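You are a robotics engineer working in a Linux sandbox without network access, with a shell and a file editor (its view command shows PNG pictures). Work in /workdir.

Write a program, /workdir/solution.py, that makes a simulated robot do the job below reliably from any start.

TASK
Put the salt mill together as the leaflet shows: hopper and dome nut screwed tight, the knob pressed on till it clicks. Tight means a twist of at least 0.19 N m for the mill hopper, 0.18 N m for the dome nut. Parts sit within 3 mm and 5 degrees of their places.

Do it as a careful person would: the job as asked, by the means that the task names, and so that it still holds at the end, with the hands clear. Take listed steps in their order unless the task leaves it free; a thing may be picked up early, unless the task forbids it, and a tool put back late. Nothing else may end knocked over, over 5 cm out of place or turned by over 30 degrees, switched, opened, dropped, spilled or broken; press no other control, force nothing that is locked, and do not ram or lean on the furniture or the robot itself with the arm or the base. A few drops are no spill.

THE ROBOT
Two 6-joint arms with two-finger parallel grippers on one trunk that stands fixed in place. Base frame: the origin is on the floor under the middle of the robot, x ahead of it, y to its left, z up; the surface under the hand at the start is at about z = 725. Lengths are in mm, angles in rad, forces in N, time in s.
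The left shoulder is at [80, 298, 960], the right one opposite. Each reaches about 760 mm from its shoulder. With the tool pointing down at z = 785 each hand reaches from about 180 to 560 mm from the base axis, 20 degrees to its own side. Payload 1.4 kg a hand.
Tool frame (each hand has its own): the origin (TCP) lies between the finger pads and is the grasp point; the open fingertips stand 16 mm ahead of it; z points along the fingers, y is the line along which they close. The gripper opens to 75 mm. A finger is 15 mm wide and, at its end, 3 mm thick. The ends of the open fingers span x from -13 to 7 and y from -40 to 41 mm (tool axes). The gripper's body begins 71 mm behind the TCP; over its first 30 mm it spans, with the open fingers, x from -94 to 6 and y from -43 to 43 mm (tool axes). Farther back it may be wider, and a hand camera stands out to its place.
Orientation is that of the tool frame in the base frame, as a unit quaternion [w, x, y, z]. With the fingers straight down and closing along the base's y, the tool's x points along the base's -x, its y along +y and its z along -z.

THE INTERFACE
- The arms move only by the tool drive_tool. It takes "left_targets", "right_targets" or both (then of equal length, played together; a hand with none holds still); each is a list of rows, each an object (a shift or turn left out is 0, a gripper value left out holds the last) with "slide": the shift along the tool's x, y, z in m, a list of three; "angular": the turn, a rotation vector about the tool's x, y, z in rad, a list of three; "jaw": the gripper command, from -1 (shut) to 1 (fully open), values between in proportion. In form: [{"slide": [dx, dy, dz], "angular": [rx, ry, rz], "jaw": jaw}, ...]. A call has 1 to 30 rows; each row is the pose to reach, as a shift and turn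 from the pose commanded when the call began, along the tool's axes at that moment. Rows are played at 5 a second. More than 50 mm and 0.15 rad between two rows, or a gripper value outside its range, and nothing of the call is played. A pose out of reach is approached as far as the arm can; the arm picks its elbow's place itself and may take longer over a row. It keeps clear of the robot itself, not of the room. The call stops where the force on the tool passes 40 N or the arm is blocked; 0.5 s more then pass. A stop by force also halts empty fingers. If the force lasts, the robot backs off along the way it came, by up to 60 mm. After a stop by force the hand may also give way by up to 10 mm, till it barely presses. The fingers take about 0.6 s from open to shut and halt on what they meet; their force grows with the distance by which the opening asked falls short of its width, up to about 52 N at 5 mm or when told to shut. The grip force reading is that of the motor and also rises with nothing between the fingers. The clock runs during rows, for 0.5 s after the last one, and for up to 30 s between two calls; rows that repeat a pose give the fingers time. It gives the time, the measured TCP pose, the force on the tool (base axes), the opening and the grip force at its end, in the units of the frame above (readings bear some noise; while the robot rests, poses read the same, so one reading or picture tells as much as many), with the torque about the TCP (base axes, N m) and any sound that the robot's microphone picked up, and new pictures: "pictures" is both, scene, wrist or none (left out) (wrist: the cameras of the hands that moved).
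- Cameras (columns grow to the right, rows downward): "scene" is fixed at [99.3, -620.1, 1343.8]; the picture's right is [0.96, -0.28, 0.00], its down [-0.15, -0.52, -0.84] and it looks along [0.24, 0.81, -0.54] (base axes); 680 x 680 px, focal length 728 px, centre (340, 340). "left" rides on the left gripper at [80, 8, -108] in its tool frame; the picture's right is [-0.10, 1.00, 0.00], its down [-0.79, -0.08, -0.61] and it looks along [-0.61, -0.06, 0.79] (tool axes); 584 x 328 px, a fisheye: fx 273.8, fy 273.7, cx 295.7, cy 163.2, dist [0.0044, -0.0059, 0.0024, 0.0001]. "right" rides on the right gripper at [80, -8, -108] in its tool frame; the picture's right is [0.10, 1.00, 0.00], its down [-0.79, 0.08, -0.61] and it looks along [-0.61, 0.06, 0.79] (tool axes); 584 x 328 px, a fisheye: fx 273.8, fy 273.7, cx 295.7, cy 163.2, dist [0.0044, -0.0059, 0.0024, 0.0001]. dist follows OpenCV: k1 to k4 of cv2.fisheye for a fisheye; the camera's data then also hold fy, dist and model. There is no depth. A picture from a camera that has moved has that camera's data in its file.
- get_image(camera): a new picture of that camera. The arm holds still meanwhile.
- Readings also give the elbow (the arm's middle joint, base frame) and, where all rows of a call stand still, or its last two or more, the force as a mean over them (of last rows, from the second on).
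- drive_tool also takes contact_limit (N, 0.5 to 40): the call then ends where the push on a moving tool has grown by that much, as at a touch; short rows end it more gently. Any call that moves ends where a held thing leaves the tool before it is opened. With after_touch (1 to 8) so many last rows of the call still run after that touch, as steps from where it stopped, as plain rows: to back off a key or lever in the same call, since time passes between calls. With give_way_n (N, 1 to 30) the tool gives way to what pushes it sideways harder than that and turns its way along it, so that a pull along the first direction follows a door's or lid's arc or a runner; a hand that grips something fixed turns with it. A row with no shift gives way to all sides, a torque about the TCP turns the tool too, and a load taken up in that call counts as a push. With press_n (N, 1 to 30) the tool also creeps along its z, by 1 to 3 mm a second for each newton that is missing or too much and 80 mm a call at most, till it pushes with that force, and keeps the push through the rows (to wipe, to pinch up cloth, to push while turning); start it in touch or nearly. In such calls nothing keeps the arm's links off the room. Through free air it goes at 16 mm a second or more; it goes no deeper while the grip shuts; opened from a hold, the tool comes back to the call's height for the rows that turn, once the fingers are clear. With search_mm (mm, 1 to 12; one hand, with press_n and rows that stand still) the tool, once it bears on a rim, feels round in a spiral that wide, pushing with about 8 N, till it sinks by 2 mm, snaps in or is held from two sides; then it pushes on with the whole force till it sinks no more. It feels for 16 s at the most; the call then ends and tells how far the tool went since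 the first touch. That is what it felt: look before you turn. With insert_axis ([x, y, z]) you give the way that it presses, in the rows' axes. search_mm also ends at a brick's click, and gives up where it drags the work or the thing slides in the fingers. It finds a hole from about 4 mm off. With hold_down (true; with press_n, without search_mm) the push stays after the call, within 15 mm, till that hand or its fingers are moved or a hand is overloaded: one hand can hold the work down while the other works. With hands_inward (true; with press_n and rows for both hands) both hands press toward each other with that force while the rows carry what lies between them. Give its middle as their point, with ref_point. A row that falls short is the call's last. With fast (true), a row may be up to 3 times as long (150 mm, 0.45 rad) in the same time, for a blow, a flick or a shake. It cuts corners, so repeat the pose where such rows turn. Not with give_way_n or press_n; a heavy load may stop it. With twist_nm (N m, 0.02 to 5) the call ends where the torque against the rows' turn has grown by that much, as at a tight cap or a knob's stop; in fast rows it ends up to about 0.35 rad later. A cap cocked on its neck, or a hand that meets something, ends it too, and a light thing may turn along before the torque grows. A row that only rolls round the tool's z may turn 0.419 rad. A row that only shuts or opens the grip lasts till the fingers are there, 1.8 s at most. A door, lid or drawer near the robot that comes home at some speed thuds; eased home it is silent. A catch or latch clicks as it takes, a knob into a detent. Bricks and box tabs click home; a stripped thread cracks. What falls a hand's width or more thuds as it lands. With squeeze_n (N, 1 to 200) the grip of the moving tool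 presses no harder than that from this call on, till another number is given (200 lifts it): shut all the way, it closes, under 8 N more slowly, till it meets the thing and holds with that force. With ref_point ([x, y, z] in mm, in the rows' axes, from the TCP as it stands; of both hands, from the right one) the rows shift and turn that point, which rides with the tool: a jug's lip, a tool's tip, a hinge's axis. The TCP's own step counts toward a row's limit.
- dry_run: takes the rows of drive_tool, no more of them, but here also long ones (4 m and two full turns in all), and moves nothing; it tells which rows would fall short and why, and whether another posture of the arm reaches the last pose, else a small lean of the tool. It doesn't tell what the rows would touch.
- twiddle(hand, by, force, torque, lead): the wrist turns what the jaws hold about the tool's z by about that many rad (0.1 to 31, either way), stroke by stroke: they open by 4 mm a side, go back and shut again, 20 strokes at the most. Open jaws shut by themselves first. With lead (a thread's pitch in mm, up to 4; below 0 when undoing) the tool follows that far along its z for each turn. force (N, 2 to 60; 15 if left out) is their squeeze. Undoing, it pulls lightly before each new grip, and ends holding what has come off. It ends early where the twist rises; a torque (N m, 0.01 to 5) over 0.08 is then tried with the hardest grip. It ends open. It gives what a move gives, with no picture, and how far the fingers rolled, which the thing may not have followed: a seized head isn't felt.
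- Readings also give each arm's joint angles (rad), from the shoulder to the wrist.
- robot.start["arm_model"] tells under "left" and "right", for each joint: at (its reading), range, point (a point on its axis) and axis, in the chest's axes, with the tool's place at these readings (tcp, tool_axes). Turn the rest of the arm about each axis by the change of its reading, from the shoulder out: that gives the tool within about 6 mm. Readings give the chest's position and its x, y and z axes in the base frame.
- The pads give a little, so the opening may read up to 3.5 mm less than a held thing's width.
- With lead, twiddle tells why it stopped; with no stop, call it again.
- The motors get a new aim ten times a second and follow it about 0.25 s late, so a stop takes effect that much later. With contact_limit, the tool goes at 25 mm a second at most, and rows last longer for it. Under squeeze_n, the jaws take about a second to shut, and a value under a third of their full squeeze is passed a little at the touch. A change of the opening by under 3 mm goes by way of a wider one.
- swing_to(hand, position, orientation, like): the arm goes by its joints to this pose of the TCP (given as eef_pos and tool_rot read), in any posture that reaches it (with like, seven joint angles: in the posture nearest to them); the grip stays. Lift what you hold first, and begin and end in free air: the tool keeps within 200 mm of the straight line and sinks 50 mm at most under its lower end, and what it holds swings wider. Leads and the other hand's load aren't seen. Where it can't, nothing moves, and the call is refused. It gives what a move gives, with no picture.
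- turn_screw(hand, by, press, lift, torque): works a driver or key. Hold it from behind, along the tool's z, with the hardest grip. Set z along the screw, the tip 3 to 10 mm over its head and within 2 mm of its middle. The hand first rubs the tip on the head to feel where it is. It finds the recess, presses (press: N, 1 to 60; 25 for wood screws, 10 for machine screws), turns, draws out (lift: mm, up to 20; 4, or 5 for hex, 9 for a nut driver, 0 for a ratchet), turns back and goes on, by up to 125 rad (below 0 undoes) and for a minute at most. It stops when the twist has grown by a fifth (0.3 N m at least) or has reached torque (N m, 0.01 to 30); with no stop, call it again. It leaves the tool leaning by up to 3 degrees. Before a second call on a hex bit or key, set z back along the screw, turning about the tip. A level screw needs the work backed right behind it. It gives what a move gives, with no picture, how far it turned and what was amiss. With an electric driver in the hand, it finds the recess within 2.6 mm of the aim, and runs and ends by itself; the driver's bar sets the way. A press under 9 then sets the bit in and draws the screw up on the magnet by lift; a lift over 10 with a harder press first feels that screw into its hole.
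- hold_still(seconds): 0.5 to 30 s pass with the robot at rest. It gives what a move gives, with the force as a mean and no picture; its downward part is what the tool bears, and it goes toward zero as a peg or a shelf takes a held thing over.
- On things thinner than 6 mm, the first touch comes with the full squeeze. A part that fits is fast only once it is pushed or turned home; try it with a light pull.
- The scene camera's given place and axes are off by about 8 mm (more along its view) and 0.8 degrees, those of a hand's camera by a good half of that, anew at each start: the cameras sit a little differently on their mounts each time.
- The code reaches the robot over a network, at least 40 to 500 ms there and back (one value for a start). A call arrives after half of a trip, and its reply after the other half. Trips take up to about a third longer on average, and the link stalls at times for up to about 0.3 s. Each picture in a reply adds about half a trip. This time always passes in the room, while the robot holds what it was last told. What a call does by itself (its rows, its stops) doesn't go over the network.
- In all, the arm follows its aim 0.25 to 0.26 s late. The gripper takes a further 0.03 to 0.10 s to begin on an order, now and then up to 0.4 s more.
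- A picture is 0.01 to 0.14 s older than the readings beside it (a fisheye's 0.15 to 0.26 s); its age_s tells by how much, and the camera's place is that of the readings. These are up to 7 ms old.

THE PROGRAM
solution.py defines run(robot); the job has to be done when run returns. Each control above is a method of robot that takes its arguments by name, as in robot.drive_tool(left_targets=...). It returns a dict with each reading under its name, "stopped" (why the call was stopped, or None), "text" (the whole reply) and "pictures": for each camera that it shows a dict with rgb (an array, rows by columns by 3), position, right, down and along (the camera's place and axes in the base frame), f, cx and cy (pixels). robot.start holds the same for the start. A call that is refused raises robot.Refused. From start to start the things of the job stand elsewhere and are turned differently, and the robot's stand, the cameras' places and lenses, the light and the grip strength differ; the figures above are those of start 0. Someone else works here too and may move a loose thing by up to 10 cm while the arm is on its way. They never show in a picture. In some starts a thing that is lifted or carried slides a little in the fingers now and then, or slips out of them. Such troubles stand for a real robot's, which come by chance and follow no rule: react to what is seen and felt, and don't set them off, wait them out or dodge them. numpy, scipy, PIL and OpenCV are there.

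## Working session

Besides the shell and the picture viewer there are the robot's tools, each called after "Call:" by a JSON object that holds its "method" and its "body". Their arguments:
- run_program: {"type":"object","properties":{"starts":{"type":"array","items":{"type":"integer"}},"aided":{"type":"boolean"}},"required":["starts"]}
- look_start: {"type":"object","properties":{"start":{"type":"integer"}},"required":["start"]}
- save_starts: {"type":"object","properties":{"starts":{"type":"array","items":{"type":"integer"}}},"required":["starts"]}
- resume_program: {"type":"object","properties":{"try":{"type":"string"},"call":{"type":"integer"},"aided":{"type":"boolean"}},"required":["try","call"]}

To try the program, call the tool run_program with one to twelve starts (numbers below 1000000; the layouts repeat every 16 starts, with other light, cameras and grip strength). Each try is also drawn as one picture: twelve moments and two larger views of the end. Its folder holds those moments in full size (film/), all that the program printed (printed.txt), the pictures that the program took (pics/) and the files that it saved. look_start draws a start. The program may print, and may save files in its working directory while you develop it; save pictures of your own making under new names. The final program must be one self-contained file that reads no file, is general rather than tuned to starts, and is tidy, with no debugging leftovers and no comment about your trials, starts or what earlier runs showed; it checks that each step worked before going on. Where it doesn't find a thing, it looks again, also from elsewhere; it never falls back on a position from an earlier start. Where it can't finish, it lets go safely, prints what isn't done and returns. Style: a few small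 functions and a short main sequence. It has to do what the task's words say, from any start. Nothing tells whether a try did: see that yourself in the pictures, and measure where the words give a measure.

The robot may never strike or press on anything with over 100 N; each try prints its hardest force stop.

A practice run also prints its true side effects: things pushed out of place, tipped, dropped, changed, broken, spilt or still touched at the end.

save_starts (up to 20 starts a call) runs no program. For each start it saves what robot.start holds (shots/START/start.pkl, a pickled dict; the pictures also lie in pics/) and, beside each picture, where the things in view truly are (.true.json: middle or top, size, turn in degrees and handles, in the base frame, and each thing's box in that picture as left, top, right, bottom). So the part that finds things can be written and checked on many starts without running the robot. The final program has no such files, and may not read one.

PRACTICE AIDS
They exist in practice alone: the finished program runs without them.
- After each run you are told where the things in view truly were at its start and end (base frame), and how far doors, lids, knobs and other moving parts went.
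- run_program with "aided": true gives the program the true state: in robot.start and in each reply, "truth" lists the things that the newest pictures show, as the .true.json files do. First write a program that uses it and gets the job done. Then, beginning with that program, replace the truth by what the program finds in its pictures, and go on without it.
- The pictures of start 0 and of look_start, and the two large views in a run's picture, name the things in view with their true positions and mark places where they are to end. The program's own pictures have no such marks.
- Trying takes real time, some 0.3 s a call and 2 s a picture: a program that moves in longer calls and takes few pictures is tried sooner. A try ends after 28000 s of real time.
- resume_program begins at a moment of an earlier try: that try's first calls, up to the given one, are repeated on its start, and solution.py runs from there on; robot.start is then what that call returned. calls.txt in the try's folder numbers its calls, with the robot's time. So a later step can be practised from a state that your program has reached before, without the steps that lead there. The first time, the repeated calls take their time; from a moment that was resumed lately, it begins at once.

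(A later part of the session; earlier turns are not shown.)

```bash
cd /workdir; cat core.py calls.py; cat dev/rec.py dev/full.py mk.sh final.sh; ./py calls.py 027_start80 66 140 drawer hopper base
```

```text
from util import *
import time,sys,glob
exec(''.join(open(f).read() for f in sorted(glob.glob('/workdir/src/[a-y]_*.py'))))
np.set_printoptions(precision=2,suppress=True,linewidth=200)
def draw(v,pts_list,z,box=None,col=(0,255,0),gamma=1.0):
    u0,v0,u1,v1=box or (0,0,584,328)
    im=cv2.warpAffine(v.rgb,np.array([[z,0,-z*u0],[0,z,-z*v0]],float),(int(z*(u1-u0)),int(z*(v1-v0))),flags=cv2.INTER_CUBIC)
    if gamma!=1: im=(255*(im/255)**gamma).astype(np.uint8)
    for P in pts_list:
        for p in (v.pixels(np.asarray(P,float))-[u0,v0])*z: cv2.circle(im,tuple(int(round(x*16)) for x in p),10,col,-1,cv2.LINE_AA,4)
    return im
def side_view(v,c,w,z0,z1,s=5,gamma=0.8):
    "rectify onto the vertical plane through c that faces the camera; grid in mm"
    d=unit(np.r_[c[:2]-v.pose[:2,3],0]); r=np.cross(d,UP)
    a,b=np.meshgrid(np.arange(-w*s,w*s)/s,z1-np.arange((z1-z0)*s)/s)
    P=np.r_[c[:2],0]+a[...,None]*r+b[...,None]*UP; uv=v.pixels(P).astype(np.float32)
    return (255*(cv2.remap(v.rgb,uv[...,0],uv[...,1],cv2.INTER_CUBIC)/255)**gamma).astype(np.uint8)
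def top_view(v,c,w,s=5,yaw=0,gamma=0.8):
    a,b=np.meshgrid(np.arange(-w*s,w*s)/s,np.arange(-w*s,w*s)/s)
    P=apply(upright(c,yaw),np.stack([-b,-a,0*a],-1)); uv=v.pixels(P).astype(np.float32)
    return (255*(cv2.remap(v.rgb,uv[...,0],uv[...,1],cv2.INTER_CUBIC)/255)**gamma).astype(np.uint8)
def plane_view(v,o,ea,eb,a0,a1,b0,b1,s,gamma=0.8,tick=10,lines=False):
    a,b=np.meshgrid(a0+np.arange(int((a1-a0)*s))/s,b1-np.arange(int((b1-b0)*s))/s)
    uv=v.pixels(np.asarray(o,float)+a[...,None]*np.asarray(ea)+b[...,None]*np.asarray(eb)).astype(np.float32)
    im=(255*(cv2.remap(v.rgb,uv[...,0],uv[...,1],cv2.INTER_CUBIC)/255)**gamma).astype(np.uint8)
    A=range(int(np.ceil(a0/tick))*tick,int(a1)+1,tick); B=range(int(np.ceil(b0/tick))*tick,int(b1)+1,tick)
    for x in A:
        for y in B: cv2.circle(im,(int(round((x-a0)*s)),int(round((b1-y)*s))),1,(0,255,0),-1)
        if x%(2*tick)==0: cv2.putText(im,str(x),(int((x-a0)*s)-8,12),0,0.38,(0,0,255))
    for y in B:
        if y%(2*tick)==0: cv2.putText(im,str(y),(2,int((b1-y)*s)+4),0,0.38,(0,0,255))
    return im
NAMES={'base':'salt mill base','drawer':'mill drawer','burr ring':'burr ring','spindle':'mill spindle','spindle rest':'spindle rest','hopper':'mill hopper','lid':'hopper lid','collar':'thrust collar','crank':'mill crank','dome nut':'dome nut','knob':'crank knob'}
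def true_poses(T):
    out={}
    for n,k in NAMES.items():
        if k not in T: continue
        t=T[k]; yaw=np.radians(t['yaw']+(90 if n in('base','drawer') else 0))
        out[n]=upright([*t['centre'][:2],t['foot_top_z'][0]],yaw)@frame({'drawer':(12.5,0,0),'crank':(-32.5,0,0)}.get(n,(0,0,0)))
    return out
def crop(v,shape,pose,others=(),n=200,gamma=0.8):
    P,px,_=outline([(shape,pose)],v,list(others))
    if not len(P): return np.zeros((n,n,3),np.uint8)
    c=(px.max(0)+px.min(0))/2; r=(px.max(0)-px.min(0)).max()/2*1.2+4
    return cv2.resize(draw(v,[P],n/2/r,(c[0]-r,c[1]-r,c[0]+r,c[1]+r),gamma=gamma),(n,n))
def log(run): return pickle.load(open(f'/workdir/runs/{run}/log.pkl','rb'))
def all_truth(D,upto=None):
    T={}
    for r in [D['start']]+[c[2] for c in D['calls'][:upto]]:
        for t in r.get('truth') or []: T[t['name']]=t
    return T
def views_of(D,tags):
    return [View(n['side'],D['calls'][n['call']-1][2]['pictures'][n['side']],n['opening'],n.get('lag',-np.sign(n['aim']-n['q'])*BACKLASH),np.eye(4)) for n in D['notes'] if n['tag'] in tags]
def entries(run):
    out=[]
    for name in sorted(glob.glob(f'/workdir/runs/{run}/log*.pkl')):
        f=open(name,'rb')
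        while True:
            try: out.append(pickle.load(f))
            except EOFError: break
    return out
def fat(d):
    v=View.__new__(View); v.__dict__.update(d); v.tones=cv2.GaussianBlur(np.sqrt(v.rgb.astype(np.float32)+10),(0,0),0.6); v.free=v.free_of_hand(); return v
def show_fit(e,k=0,z=1.2,box=None,gamma=0.7,only=None):
    v=fat(e['views'][k]); th=[(SHAPES[n],e['motion']@p) for n,p in e['poses'].items()]
    oth=[(SHAPES[n],p) for n,p in e['all'].items() if n not in e['poses']]
    P,px,_=outline(th,v,oth)
    if box=='auto' and len(P):
        c=(px.max(0)+px.min(0))/2; r=(px.max(0)-px.min(0)).max()/2*1.25+6; z0=z; z=z0/2/r
        return cv2.resize(draw(v,[P],z,(c[0]-r,c[1]-r,c[0]+r,c[1]+r),gamma=gamma),(z0,z0))
    if box=='auto': return np.zeros((z,z,3),np.uint8)
    return draw(v,[P],z,box,gamma=gamma)
def fits(run,tag=None): return [e for e in entries(run) if e['kind']=='fit' and tag in(None,e['tag'])]
def pics_of(run):
    "views rebuilt from a run's pictures"
    E=[e for e in entries(run) if e['kind']=='call']; out=[]; op={'left':75,'right':75}
    files=[f for f in sorted(glob.glob(f'/workdir/runs/{run}/pics/*.json')) if 'true' not in f and '/000_' not in f]
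    for e in E:
        for s in op: op[s]=e['reply'].get(s+'_grip_width',op[s])
        if e['name']=='get_image':
            f=files[len(out)]; p=json.load(open(f)); p=p.get('camera',p) if isinstance(p.get('camera'),dict) else p; p['rgb']=np.ascontiguousarray(cv2.imread(f[:-4]+'png')[...,::-1])
            out.append((e['n'],e['kw']['camera'],p,op[e['kw']['camera']]))
    return out
def fake_arm(side):
    a=Arm.__new__(Arm); a.side=side; a.stand=np.eye(4); a.errors=USUAL_ERRORS; a.play=np.zeros(6); a.lag=np.zeros(6); a.held=None; a.sag=np.zeros(6); a.friction=FRICTION; a.opening=75; a.q=joints_for(side,mirrored(side,300,350,1020,0,10,0)); return a
def fake_bench():
    b=Assembly.__new__(Assembly); b.arms={s:fake_arm(s) for s in SIGN}; b.poses={}; b.room=[(TRUNK,np.eye(4))]; b.built=['base']; b.note=lambda *a:None; return b
def survey_of(run):
    views=[View(s,p,op,np.zeros(6),np.eye(4)) for n,s,p,op in pics_of(run)[:22]]
    b=fake_bench(); b.find_base(views); b.origin=b.poses['base'][:2,3]
    return b,views
def load_ck(run,n):
    d=pickle.load(open(f'/workdir/runs/{run}/ck_{n}.pkl','rb')); b=fake_bench(); b.__dict__.update(d['bench']); b.sight=Sight.__new__(Sight); b.sight.__dict__.update(d['sight'])
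    b.room=[(TRUNK,np.eye(4)),(SURROUNDINGS,frame((*b.origin,TABLE)))]
    for s,x in d['arms'].items(): b.arms[s].__dict__.update(x); b.arms[s].hold=x.get('hold') and Grip(*x['hold'])
    return b
def qof(r,side): return joints_read(side,r)
def joint_log(run,aim0=None):
    "per call: n, side, aims (rows), q before, q after"
    aim=dict(aim0 or {}); q={}; out=[]
    for e in entries(run):
        if e['kind']!='call' or 'left_eef_pos' not in e['reply']: continue
        r=e['reply']; new={s:qof(r,s) for s in SIGN}
        if e['name']=='swing_to':
            s=e['kw']['hand']; aim[s]=joints_for(s,frame(e['kw']['position'],Rotation.from_quat(np.roll(e['kw']['orientation'],-1)).as_matrix()))
        for s in SIGN:
            if e['name']=='drive_tool' and s+'_targets' in e['kw'] and s in aim:
                P=chain(s,aim[s])[6]; A=[joints_for(s,P@frame(np.array(w['slide'])*1000,rot(w['angular']))) for w in e['kw'][s+'_targets']]
                out.append(dict(n=e['n'],side=s,aim0=aim[s],aims=np.array(A),q0=q.get(s),q=new[s],t=r['time_s'],e=e)); aim[s]=A[-1]
        q=new
    return out
def edge_score(shape,sets,reach=2):
    "mean edge strength at the outline, slightly smoothed along the normal"
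    tot=n=0
    for pose,views,others in sets:
        for v in views:
            P,px,nr=outline([(shape,pose)],v,others)
            if len(P):
                s=edge_strength(v,px,nr,reach); m=s.shape[1]//2
                tot+=(s[:,m]*0.5+(s[:,m-1]+s[:,m+1])*0.25-0.5*(s[:,0]+s[:,-1])).sum(); n+=len(P)
    return tot/max(n,1)
def tune(make,par,sets,spread,rounds=2,steps=(-2,-1.3,-.8,-.4,0,.4,.8,1.3,2),only=None):
    for r in range(rounds):
        sh=make(**par); qs=[]
        for s in sets:
            m,q=fit([(sh,s[0])],s[1],spread,s[2],s[0][:3,3]); s[0]=m@s[0]; qs.append(q)
        print('round',r,'q',np.round(qs,2),'z',np.round([s[0][2,3] for s in sets],1))
        for k in only or par:
            sc=np.array([edge_score(make(**{**par,k:par[k]+d}),sets) for d in steps]); i=sc.argmax(); d=steps[i]
            if 0<i<len(steps)-1:
                c=np.polyfit(steps[i-1:i+2],sc[i-1:i+2],2); d=-c[1]/2/c[0]
            par[k]=round(par[k]+d,2); print(' %s=%.1f(%.0f)'%(k,par[k],1e3*(sc.max()-np.median(sc))),end='')
        print(); steps=tuple(x*0.6 for x in steps)
    return par
from core import *
import sys
run,a,b=sys.argv[1],int(sys.argv[2]),int(sys.argv[3]); names=sys.argv[4:]
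T={}
for e in entries(run):
    if e['kind']!='call': continue
    r=e['reply']; T.update({t['name']:t for t in r.get('truth') or []})
    if a<=e['n']<=b:
        s='left' if 'left_targets' in e['kw'] or 'left' in (e['kw'].get('camera'),e['kw'].get('hand')) else 'right'
        if s+'_eef_pos' not in r: print(e['n'],e['name'],s); continue
        P=chain(s,joints_read(s,r))[6]
        print(e['n'],e['name'][:5],s[0],len(e['kw'].get(s+'_targets',[])),np.round(r[s+'_eef_pos']),tool_angles(P).round(),r[s+'_grip_width'],np.round(r[s+'_force']),np.delete(r[s+'_joint angles'],2).round(2),*['%s y%d t%d'%(T[NAMES[n]]['centre'],T[NAMES[n]]['yaw'],T[NAMES[n]]['tilt']) for n in names],r.get('heard') or '')


import pickle, time, os, sys, traceback, glob, json
np.set_printoptions(precision=1, suppress=True, linewidth=200)
NAMES={'base':'salt mill base','drawer':'mill drawer','burr ring':'burr ring','spindle':'mill spindle','spindle rest':'spindle rest','hopper':'mill hopper','lid':'hopper lid','collar':'thrust collar','crank':'mill crank','dome nut':'dome nut','knob':'crank knob'}
KNOWN={'stopped','text','time_s','chest position','chest axes','truth','pictures','taken'}|{s+'_'+k for s in SIGN for k in ('eef_pos','tool_rot','force','torque','grip_width','grasp_force','joint angles','elbow','mean force')}
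class Rec:
    def __init__(s, robot):
        s.robot=robot; s.start=robot.start; s.Refused=robot.Refused; s.n=0; s.t=0; s.truth={}; s.part=0; s.log=open('log00.pkl','wb'); s.last=robot.start; s.t0=time.time(); s.state={}
        s.see(robot.start)
    def see(s,r):
        s.t=r.get("time_s",s.t); s.last=r; s.texts=(s.__dict__.get("texts",[])+[r.get("text","")])[-5:]
        for t in r.get('truth') or []: s.truth[t['name']]=t
    def __getattr__(s,name):
        f=getattr(s.robot,name)
        def call(**kw):
            if time.time()>UNTIL: raise SystemError('out of practice time')
            r=f(**kw); s.see(r); s.n+=1
            s.put(dict(kind='call',n=s.n,name=name,kw=kw,reply={k:v for k,v in r.items() if k!='pictures'}))
            if r.get('stopped'): say('   STOPPED',r['stopped'])
            for k in r:
                if k not in KNOWN and 'joints allow' not in k and not k.startswith('stop'): say('   EXTRA',k,str(r[k])[:200])
            return r
        return call
    def put(s,x):
        pickle.dump(x,s.log); s.log.flush()
        if s.log.tell()>3e7: s.part+=1; s.log=open('log%02d.pkl'%s.part,'wb')
def key_of(r): return [round(r['time_s'],1)]+[round(x,1) for side in SIGN for x in r[side+'_eef_pos']]
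def slim(v): return {k:x for k,x in v.__dict__.items() if k not in ('tones','words','spots','free')}
def say(*a):
    with open('trace.txt','a') as f: print('[%d %.0fs]'%(REC.n,REC.t),*a,file=f)
    if a[0].startswith('END'): print('[%d %.0fs]'%(REC.n,REC.t),*a)
def tr(name):
    t=REC.truth.get(NAMES[name]); return 'true(%s y%s t%s z%s)'%(t['centre'][:2],t['yaw'],t['tilt'],t['foot_top_z'][0]) if t else ''
def note(self,tag,names,*rest):
    if tag in('measure','grip','drawer'):
        views,motion,q=rest
        arm=self.arms[views[0].side]
        poses={n:(views[0].hand@arm.grip if tag=='grip' else self.poses[n]) for n in names}
        p=poses[names[0]]; new=p if tag=='drawer' else motion@p
        REC.put(dict(kind='fit',n=REC.n,tag=tag,names=names,views=[slim(v) for v in views],poses=poses,motion=motion if tag!='drawer' else np.eye(4),q=q,all=dict(self.poses),truth=dict(REC.truth)))
        say('  ',tag,names[0],len(names),'q%.2f'%q,'d',apply(motion,p[:3,3])-p[:3,3],'r',np.degrees(rotvec(motion[:3,:3])),'at',new[:3,3],'%.0f'%np.degrees(heading(new)),'sup',[v.support for v in views],tr(names[0]))
    else: say('  ',tag,names,*[np.round(x,3 if np.abs(x).max()<0.7 else 1).tolist() for x in rest],*[tr(n) for n in names])
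Bench.note=note
def checkpoint(b,label,step=None):
    REC.hold_still(seconds=0.5)
    d={k:v for k,v in b.__dict__.items() if k not in('arms','sight','room')}
    d=dict(bench=d,sight=b.sight.__dict__,arms={s:{k:(tuple(v) if k=='hold' and v else v) for k,v in a.__dict__.items() if k not in('robot','other')} for s,a in b.arms.items()},n=REC.n,truth=REC.truth,step=step)
    try: pickle.dump(d,open('ck_%d.pkl'%REC.n,'wb')); json.dump(key_of(REC.last),open('ck_%d.key'%REC.n,'w'))
    except Exception as e: say('NO CHECKPOINT',repr(e))
    say('CHECKPOINT',label,'call',REC.n,'real %.0f cpu %.0f'%(time.time()-REC.t0,time.process_time()))
def restore(robot):
    if robot.start['time_s']<1: return Assembly(robot),0
    key=np.array(key_of(robot.start))
    dist,f=min((np.abs(np.array(json.load(open(f)))-key).max(),f) for f in glob.glob('/workdir/runs/*/ck_*.key'))
    d=pickle.load(open(f[:-3]+'pkl','rb')); REC.n=d['n']; REC.truth=d['truth']; say('restored',f,dist)
    b=Assembly.__new__(Assembly); b.__dict__.update(d['bench']); b.sight=Sight.__new__(Sight); b.sight.__dict__.update(d['sight']); b.arms={}; b.mishaps=0; b.chance=np.random.default_rng(0)
    b.room=[(TRUNK,np.eye(4)),(SURROUNDINGS,frame((*b.origin,TABLE)))]
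    for s,x in d['arms'].items():
        a=b.arms[s]=Arm.__new__(Arm); a.sag=np.zeros(6); a.friction=FRICTION; a.heard=''; a.middle=0.8; a.__dict__.update(x); a.robot=robot; a.hold=a.hold and Grip(*a.hold)
    b.arms['left'].other,b.arms['right'].other=b.arms['right'],b.arms['left']
    return b,d['step']
def run(robot):
    global REC
    REC=Rec(robot)
    try: main(REC)
    except Exception: say('   ',traceback.format_exc()); print(traceback.format_exc()[-300:])
    say('END real %.0f cpu %.0f'%(time.time()-REC.t0,time.process_time()))
_print=print
def print(*a,**k):
    if 'file' not in k and str(a[0]).startswith(('Trying','Taking','Not done')): say('TROUBLE',*a)
    _print(*a,**k)
def main(robot):
    b,k=restore(robot)
    for i in range(k,len(STEPS)):
        ok=attempt(robot,b,*STEPS[i])
        if i==0:
            for n,p in b.poses.items(): say(n,p[:3,3],'%.0f'%np.degrees(heading(p)),tr(n))
        if not ok: print('Not done: '+STEPS[i][0]); break
        checkpoint(b,STEPS[i][0],i+1)
    else: print('ALL DONE')
    withdraw(robot,b)
#!/bin/bash
# usage: mk.sh dev/X.py minutes
cd /workdir; cat src/*.py dev/rec.py "$1" > solution.py; echo "UNTIL=$(( $(date +%s) + 60*${2:-60} ))" >> solution.py; python3 -m py_compile solution.py
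#!/bin/bash
# builds the final program: the sources without the development notes
cd /workdir; cat src/*.py | grep -v '^ *self\.note(' > solution.py; python3 -m py_compile solution.py && python3 lint.py solution.py; wc -l solution.py
66 drive l 20 [283. 272. 806.] [-71.  21.  -0.] 74.6 [-0. -1.  3.] [ 0.05  0.01  2.56  0.42  1.23 -1.17] [287.0, 266.0, 746.0] y-164 t0 [282.0, 65.0, 752.0] y107 t0 [450.0, 55.0, 766.0] y-90 t0 
67 get_image left
68 drive l 4 [281. 276. 772.] [-71.  21.  -0.] 74.6 [ 1. -1.  2.] [ 0.04  0.14  2.62  0.24  1.23 -1.18] [287.0, 266.0, 746.0] y-164 t0 [282.0, 65.0, 752.0] y107 t0 [450.0, 55.0, 766.0] y-90 t0 
69 drive l 3 [280. 275. 766.] [-70.  21.   0.] 74.6 [-1. -1.  3.] [ 0.04  0.17  2.63  0.2   1.23 -1.17] [287.0, 266.0, 746.0] y-164 t0 [282.0, 65.0, 752.0] y107 t0 [450.0, 55.0, 766.0] y-90 t0 
70 drive l 2 [285. 272. 768.] [-71.  22.  -1.] 74.6 [ 2.  1. -2.] [ 0.04  0.16  2.63  0.19  1.23 -1.17] [287.0, 266.0, 746.0] y-164 t0 [282.0, 65.0, 752.0] y107 t0 [450.0, 55.0, 766.0] y-90 t0 
71 drive l 2 [284. 274. 767.] [-71.  21.  -1.] 74.6 [-2. -1.  2.] [ 0.04  0.16  2.63  0.19  1.23 -1.17] [287.0, 266.0, 746.0] y-164 t0 [282.0, 65.0, 752.0] y107 t0 [450.0, 55.0, 766.0] y-90 t0 
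72 drive l 2 [284. 274. 767.] [-71.  22.  -1.] 55.0 [-3. -1.  2.] [ 0.04  0.16  2.63  0.19  1.23 -1.17] [288.0, 266.0, 746.0] y-164 t0 [282.0, 65.0, 752.0] y107 t0 [450.0, 55.0, 766.0] y-90 t0 
73 get_image left
74 drive l 6 [288. 274. 795.] [-72.  22.  -2.] 55.0 [-1. -0. -5.] [ 0.04  0.05  2.58  0.34  1.23 -1.18] [291.0, 266.0, 773.0] y-164 t1 [282.0, 65.0, 752.0] y107 t0 [450.0, 55.0, 766.0] y-90 t0 
75 drive l 24 [321.  48. 823.] [ 5. 20.  3.] 55.0 [0. 1. 7.] [0.78 0.37 2.04 0.46 1.8  0.83] [331.0, 58.0, 801.0] y-90 t1 [283.0, 64.0, 753.0] y107 t1 [450.0, 55.0, 766.0] y-90 t0 
76 drive l 7 [337.  45. 815.] [10. 23.  2.] 55.2 [-5.  8. 16.] [0.79 0.43 1.98 0.46 1.87 0.91] [344.0, 58.0, 795.0] y-84 t12 [288.0, 61.0, 757.0] y112 t11 [450.0, 55.0, 766.0] y-90 t0 
77 get_image left
78 drive l 3 [335.  47. 815.] [13. 35.  6.] 55.4 [-2.  2. 17.] [0.86 0.34 2.19 0.19 2.05 0.94] [344.0, 59.0, 795.0] y-85 t13 [288.0, 61.0, 757.0] y112 t11 [450.0, 55.0, 766.0] y-90 t0 
79 drive l 2 [337.  46. 812.] [11. 36.  4.] 55.4 [-11.   7.  29.] [0.87 0.36 2.17 0.21 2.07 0.94] [346.0, 57.0, 794.0] y-85 t13 [288.0, 61.0, 758.0] y111 t13 [451.0, 55.0, 766.0] y-89 t0 
80 drive l 2 [337.  46. 810.] [11. 36.  4.] 55.4 [-10.   7.  29.] [0.87 0.37 2.17 0.21 2.06 0.94] [346.0, 57.0, 794.0] y-85 t13 [288.0, 60.0, 758.0] y111 t13 [451.0, 55.0, 766.0] y-89 t0 
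81 drive l 2 [337.  46. 810.] [11. 36.  4.] 55.4 [-10.   4.  30.] [0.87 0.37 2.17 0.21 2.06 0.94] [346.0, 57.0, 794.0] y-85 t13 [288.0, 60.0, 758.0] y111 t13 [451.0, 55.0, 766.0] y-89 t0 
82 drive l 2 [337.  46. 809.] [11. 35.  4.] 55.4 [-10.   3.  30.] [0.87 0.37 2.17 0.2  2.06 0.94] [346.0, 57.0, 794.0] y-85 t13 [288.0, 60.0, 758.0] y111 t13 [451.0, 54.0, 766.0] y-89 t0 
83 drive l 2 [337.  46. 808.] [11. 35.  4.] 55.4 [-9.  2. 32.] [0.87 0.38 2.17 0.2  2.06 0.94] [346.0, 56.0, 794.0] y-85 t13 [288.0, 60.0, 758.0] y111 t13 [451.0, 54.0, 766.0] y-89 t0 
84 drive l 2 [336.  46. 808.] [11. 35.  4.] 55.4 [-9.  3. 31.] [0.87 0.38 2.17 0.2  2.06 0.94] [346.0, 56.0, 794.0] y-85 t13 [288.0, 60.0, 758.0] y111 t13 [452.0, 54.0, 766.0] y-89 t0 
85 drive l 2 [336.  46. 808.] [11. 35.  4.] 55.4 [-9.  2. 31.] [0.87 0.38 2.17 0.2  2.06 0.94] [346.0, 56.0, 794.0] y-85 t13 [288.0, 59.0, 758.0] y111 t13 [452.0, 54.0, 766.0] y-89 t0 
86 drive l 2 [337.  46. 808.] [11. 36.  4.] 55.4 [-8.  4. 34.] [0.87 0.38 2.17 0.2  2.06 0.94] [346.0, 56.0, 794.0] y-85 t13 [288.0, 59.0, 758.0] y111 t13 [452.0, 54.0, 766.0] y-89 t0 
87 drive l 2 [338.  45. 807.] [11. 35.  3.] 55.4 [-10.   7.  32.] [0.87 0.39 2.15 0.21 2.06 0.94] [347.0, 55.0, 794.0] y-85 t14 [289.0, 59.0, 758.0] y111 t14 [453.0, 54.0, 766.0] y-88 t0 
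88 drive l 2 [339.  45. 807.] [10. 36.  4.] 55.1 [-7.  2. 33.] [0.87 0.38 2.16 0.19 2.06 0.92] [348.0, 55.0, 793.0] y-85 t14 [289.0, 59.0, 758.0] y111 t14 [453.0, 54.0, 766.0] y-88 t0 
89 drive l 2 [339.  45. 807.] [11. 36.  4.] 55.1 [-7.  2. 32.] [0.87 0.38 2.17 0.19 2.06 0.92] [348.0, 55.0, 793.0] y-85 t14 [289.0, 58.0, 758.0] y111 t15 [453.0, 54.0, 766.0] y-88 t0 
90 drive l 3 [350.  41. 809.] [ 8. 38.  2.] 55.1 [-2.  3. 25.] [0.87 0.41 2.12 0.18 2.1  0.88] [360.0, 52.0, 792.0] y-86 t13 [296.0, 58.0, 762.0] y109 t27 [464.0, 53.0, 766.0] y-86 t0 
91 drive l 15 [348.  50. 770.] [15. 33.  5.] 55.1 [-5.  3.  7.] [0.82 0.5  2.16 0.1  2.02 0.97] [356.0, 61.0, 750.0] y-81 t5 [284.0, 64.0, 753.0] y96 t89 [474.0, 55.0, 766.0] y-86 t0 
92 drive l 13 [341.  24. 780.] [16. 31.  9.] 55.1 [ 1.  0. -3.] [0.86 0.49 2.13 0.12 1.97 1.  ] [350.0, 36.0, 757.0] y-82 t7 [280.0, 44.0, 753.0] y86 t89 [474.0, 55.0, 766.0] y-86 t0 
93 drive l 14 [359.  33. 773.] [12. 32.  7.] 55.1 [-7.  2.  3.] [0.81 0.53 2.1  0.09 1.96 0.9 ] [366.0, 42.0, 752.0] y-85 t6 [279.0, 43.0, 753.0] y87 t89 [474.0, 55.0, 766.0] y-86 t0 
94 drive l 12 [358.  41. 776.] [ 5. 31.  7.] 55.1 [-1. -5.  1.] [0.77 0.49 2.15 0.04 1.87 0.75] [364.0, 49.0, 754.0] y-92 t8 [279.0, 43.0, 753.0] y87 t89 [474.0, 55.0, 766.0] y-86 t0 
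95 drive l 11 [358.  42. 777.] [ 5. 31.  7.] 55.1 [-6.  0. -2.] [0.77 0.49 2.15 0.04 1.88 0.74] [364.0, 49.0, 754.0] y-92 t8 [279.0, 43.0, 753.0] y87 t89 [474.0, 55.0, 766.0] y-86 t0 
96 drive l 8 [322.  48. 778.] [ 7. 33.  7.] 55.1 [ 4. -2. -2.] [0.86 0.41 2.29 0.   1.97 0.86] [332.0, 60.0, 755.0] y-89 t5 [269.0, 43.0, 753.0] y93 t89 [474.0, 55.0, 766.0] y-86 t0 
97 drive l 4 [321.  55. 783.] [-2. 33.  6.] 55.1 [ 3. -5. -4.] [ 0.83  0.36  2.34 -0.06  1.89  0.68] [329.0, 64.0, 759.0] y-98 t6 [265.0, 58.0, 754.0] y87 t87 [474.0, 55.0, 766.0] y-86 t0 
98 get_image left
99 drive l 2 [332.  53. 772.] [-3. 36.  5.] 55.1 [1. 0. 2.] [ 0.83  0.42  2.34 -0.15  1.94  0.66] [343.0, 64.0, 750.0] y-98 t2 [268.0, 58.0, 753.0] y85 t89 [474.0, 55.0, 766.0] y-86 t0 
100 drive l 2 [336.  48. 781.] [-2. 38.  6.] 55.1 [ 3. -3. -3.] [ 0.84  0.4   2.34 -0.17  1.95  0.66] [348.0, 58.0, 758.0] y-98 t1 [268.0, 58.0, 753.0] y85 t89 [474.0, 55.0, 766.0] y-86 t0 
101 drive l 2 [335.  49. 781.] [-2. 38.  6.] 55.1 [ 4. -2. -3.] [ 0.84  0.39  2.35 -0.17  1.95  0.65] [347.0, 59.0, 758.0] y-98 t1 [268.0, 58.0, 753.0] y85 t89 [474.0, 55.0, 766.0] y-86 t0 
102 drive l 2 [335.  50. 782.] [-3. 38.  6.] 55.1 [ 3. -4. -4.] [ 0.83  0.39  2.35 -0.16  1.94  0.65] [346.0, 59.0, 759.0] y-99 t1 [268.0, 58.0, 753.0] y85 t89 [474.0, 55.0, 766.0] y-86 t0 
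103 drive l 2 [337.  49. 785.] [-1. 38.  7.] 55.1 [ 3. -3. -4.] [ 0.83  0.38  2.35 -0.18  1.95  0.66] [347.0, 58.0, 761.0] y-98 t1 [268.0, 58.0, 753.0] y85 t89 [474.0, 55.0, 766.0] y-86 t0 
104 drive l 2 [330.  55. 768.] [-2. 36.  5.] 55.1 [0. 0. 4.] [ 0.83  0.43  2.36 -0.18  1.94  0.67] [341.0, 64.0, 747.0] y-98 t1 [268.0, 58.0, 753.0] y85 t89 [474.0, 55.0, 766.0] y-86 t0 
105 drive l 14 [348.  54. 769.] [-3. 36.  5.] 55.1 [-5.  2.  1.] [ 0.79  0.46  2.3  -0.16  1.91  0.62] [358.0, 61.0, 747.0] y-99 t1 [268.0, 58.0, 753.0] y85 t89 [474.0, 55.0, 766.0] y-86 t0 
106 drive l 8 [342.  71. 772.] [-3. 38.  2.] 55.1 [ 3. -3. -4.] [ 0.79  0.42  2.37 -0.19  1.96  0.61] [353.0, 80.0, 749.0] y-98 t2 [268.0, 58.0, 753.0] y85 t89 [474.0, 55.0, 766.0] y-86 t0 
107 drive l 16 [349.  69. 768.] [-2. 35.  2.] 55.1 [-10.   5.  10.] [ 0.77  0.46  2.28 -0.09  1.95  0.64] [359.0, 78.0, 748.0] y-95 t3 [268.0, 58.0, 753.0] y85 t89 [474.0, 55.0, 766.0] y-86 t0 
108 drive l 8 [319.  56. 772.] [ 4. 36.  4.] 55.1 [ 3. -2. -4.] [ 0.88  0.42  2.33 -0.05  2.02  0.83] [331.0, 67.0, 750.0] y-91 t1 [262.0, 56.0, 753.0] y93 t89 [474.0, 55.0, 766.0] y-86 t0 
109 swing l 0 [319.  56. 771.] [ 4. 36.  4.] 55.1 [ 0. -0. -0.] [ 0.88  0.42  2.33 -0.05  2.02  0.83] [331.0, 68.0, 750.0] y-91 t1 [262.0, 56.0, 753.0] y93 t89 [474.0, 55.0, 766.0] y-86 t0 
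110 drive l 6 [320.  45. 775.] [13. 35.  4.] 55.1 [-1.  5.  1.] [0.91 0.46 2.22 0.11 2.09 1.02] [332.0, 58.0, 755.0] y-82 t1 [262.0, 56.0, 753.0] y93 t89 [474.0, 55.0, 766.0] y-86 t0 
111 get_image left
112 drive l 2 [332.  41. 770.] [14. 34.  5.] 55.1 [-3.  3.  2.] [0.88 0.49 2.18 0.1  2.05 1.01] [341.0, 52.0, 749.0] y-82 t1 [262.0, 56.0, 753.0] y93 t89 [474.0, 55.0, 766.0] y-86 t0 
113 drive l 2 [337.  39. 782.] [15. 35.  6.] 55.1 [ 2. -5. -3.] [0.87 0.46 2.18 0.11 2.05 1.  ] [347.0, 50.0, 761.0] y-82 t1 [262.0, 56.0, 753.0] y93 t89 [474.0, 55.0, 766.0] y-86 t0 
114 drive l 2 [332.  46. 767.] [13. 34.  4.] 55.1 [-2.  2.  4.] [0.87 0.5  2.18 0.1  2.05 0.99] [342.0, 58.0, 747.0] y-82 t1 [262.0, 56.0, 753.0] y93 t89 [474.0, 55.0, 766.0] y-86 t0 
115 drive l 14 [350.  43. 767.] [13. 34.  5.] 55.1 [-4.  2.  4.] [0.84 0.53 2.14 0.08 2.03 0.95] [359.0, 53.0, 746.0] y-82 t0 [262.0, 56.0, 753.0] y93 t89 [474.0, 55.0, 766.0] y-86 t0 
116 drive l 9 [345.  28. 776.] [15. 34.  7.] 55.1 [-0.  1. -5.] [0.87 0.51 2.13 0.1  2.03 0.99] [356.0, 40.0, 754.0] y-82 t2 [262.0, 56.0, 753.0] y93 t89 [474.0, 55.0, 766.0] y-86 t0 
117 drive l 11 [356.  34. 768.] [12. 33.  6.] 55.1 [-5.  3.  3.] [0.83 0.54 2.12 0.07 2.   0.92] [365.0, 43.0, 747.0] y-84 t1 [262.0, 56.0, 753.0] y93 t89 [474.0, 55.0, 766.0] y-86 t0 
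118 drive l 13 [355.  43. 770.] [ 4. 32.  5.] 55.1 [-1. -5.  0.] [0.79 0.5  2.17 0.01 1.92 0.76] [362.0, 51.0, 748.0] y-92 t2 [262.0, 56.0, 753.0] y93 t89 [474.0, 55.0, 766.0] y-86 t0 
119 drive l 12 [356.  44. 771.] [ 4. 32.  5.] 55.1 [-5. -2. -2.] [0.79 0.5  2.16 0.02 1.92 0.75] [362.0, 51.0, 749.0] y-92 t3 [262.0, 56.0, 753.0] y93 t89 [474.0, 55.0, 766.0] y-86 t0 
120 drive l 8 [318.  50. 772.] [ 6. 34.  5.] 55.1 [ 4. -4. -3.] [ 0.88  0.42  2.3  -0.02  2.    0.86] [329.0, 61.0, 750.0] y-90 t0 [262.0, 56.0, 753.0] y93 t89 [474.0, 55.0, 766.0] y-86 t0 
121 drive l 4 [320.  53. 783.] [-3. 35.  5.] 55.1 [ 1. -4. -3.] [ 0.85  0.36  2.35 -0.08  1.93  0.68] [331.0, 61.0, 761.0] y-98 t0 [262.0, 56.0, 754.0] y92 t89 [474.0, 55.0, 766.0] y-86 t0 
122 get_image left
123 drive l 2 [335.  52. 774.] [-3. 33.  6.] 55.1 [-3.  2.  0.] [ 0.8   0.42  2.3  -0.09  1.88  0.64] [345.0, 60.0, 752.0] y-99 t2 [262.0, 56.0, 754.0] y92 t89 [474.0, 55.0, 766.0] y-86 t0 
124 drive l 2 [334.  54. 781.] [-3. 33.  5.] 55.1 [ 0. -3. -4.] [ 0.8   0.4   2.3  -0.06  1.88  0.64] [344.0, 61.0, 758.0] y-99 t2 [262.0, 56.0, 754.0] y92 t89 [474.0, 55.0, 766.0] y-86 t0 
125 drive l 2 [337.  48. 782.] [-2. 34.  6.] 55.1 [ 2. -1.  0.] [ 0.81  0.4   2.3  -0.08  1.89  0.66] [348.0, 58.0, 760.0] y-98 t1 [262.0, 56.0, 754.0] y92 t89 [474.0, 55.0, 766.0] y-86 t0 
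126 drive l 2 [332.  53. 769.] [-2. 33.  5.] 55.1 [-0.  2.  3.] [ 0.81  0.44  2.3  -0.08  1.89  0.66] [343.0, 63.0, 748.0] y-98 t2 [262.0, 56.0, 754.0] y92 t89 [474.0, 55.0, 766.0] y-86 t0 
127 drive l 13 [349.  55. 770.] [-3. 33.  4.] 55.1 [-4.  3.  1.] [ 0.77  0.47  2.25 -0.07  1.87  0.61] [358.0, 63.0, 748.0] y-99 t2 [262.0, 56.0, 754.0] y92 t89 [474.0, 55.0, 766.0] y-86 t0 
128 drive l 7 [342.  68. 771.] [-4. 33.  4.] 55.1 [ 2. -4. -2.] [ 0.76  0.43  2.31 -0.09  1.87  0.6 ] [351.0, 76.0, 748.0] y-99 t2 [262.0, 56.0, 754.0] y92 t89 [474.0, 55.0, 766.0] y-86 t0 
129 drive l 16 [352.  66. 770.] [-2. 31.  2.] 55.1 [-9.  2.  8.] [ 0.75  0.47  2.22 -0.    1.89  0.63] [359.0, 74.0, 750.0] y-96 t4 [262.0, 56.0, 754.0] y92 t89 [474.0, 55.0, 766.0] y-86 t0 
130 drive l 8 [321.  51. 772.] [ 5. 33.  5.] 55.1 [ 4. -4. -3.] [0.86 0.43 2.28 0.   1.97 0.84] [332.0, 62.0, 750.0] y-90 t2 [262.0, 56.0, 754.0] y92 t89 [474.0, 55.0, 766.0] y-86 t0 
131 swing l 0 [321.  51. 772.] [ 5. 33.  5.] 55.1 [ 0.  0. -1.] [0.86 0.43 2.28 0.   1.97 0.84] [331.0, 62.0, 750.0] y-90 t2 [262.0, 56.0, 754.0] y92 t89 [474.0, 55.0, 766.0] y-86 t0 
132 drive l 2 [321.  51. 772.] [ 5. 33.  5.] 55.1 [-0. -0. -0.] [0.86 0.43 2.28 0.   1.97 0.84] [331.0, 62.0, 750.0] y-90 t2 [262.0, 56.0, 754.0] y92 t89 [474.0, 55.0, 766.0] y-86 t0 
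133 swing r 0 [ 315. -357. 1024.] [ 4. 12. -1.] 75.0 [ 0.  0. -0.] [-0.22 -0.05  1.68  1.31  1.5  -0.28] [331.0, 62.0, 750.0] y-90 t2 [262.0, 56.0, 754.0] y92 t89 [474.0, 55.0, 766.0] y-86 t0 
134 drive l 24 [282. 236. 777.] [65. 31.  3.] 55.1 [1. 2. 3.] [0.49 0.18 2.57 0.36 2.12 1.6 ] [284.0, 249.0, 760.0] y-30 t2 [265.0, 78.0, 754.0] y107 t89 [474.0, 55.0, 766.0] y-86 t0 
135 drive l 5 [280. 243. 763.] [63. 33.  2.] 55.1 [-4.  0. 16.] [0.49 0.24 2.59 0.28 2.14 1.58] [282.0, 254.0, 747.0] y-31 t2 [265.0, 78.0, 754.0] y107 t89 [474.0, 55.0, 766.0] y-86 t0 
136 drive l 1 [280. 242. 764.] [63. 33.  2.] 55.1 [-2. -1.  8.] [0.49 0.24 2.59 0.28 2.14 1.57] [283.0, 254.0, 747.0] y-31 t2 [265.0, 78.0, 754.0] y107 t89 [474.0, 55.0, 766.0] y-86 t0 
137 drive l 2 [280. 242. 764.] [63. 33.  2.] 71.0 [0. 0. 4.] [0.49 0.24 2.59 0.28 2.14 1.57] [283.0, 254.0, 746.0] y-31 t0 [265.0, 78.0, 754.0] y107 t89 [474.0, 55.0, 766.0] y-86 t0 
138 drive l 6 [282. 243. 804.] [64. 33.  3.] 71.0 [-1. -1. -3.] [0.49 0.07 2.55 0.48 2.14 1.57] [283.0, 254.0, 746.0] y-31 t0 [265.0, 78.0, 754.0] y107 t89 [474.0, 55.0, 766.0] y-86 t0 
139 get_image left
140 drive l 25 [299. 206. 899.] [4. 2. 2.] 75.1 [4. 1. 0.] [0.3  0.1  2.04 0.95 1.56 0.37] [283.0, 254.0, 746.0] y-31 t0 [265.0, 78.0, 754.0] y107 t89 [474.0, 55.0, 766.0] y-86 t0 
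```

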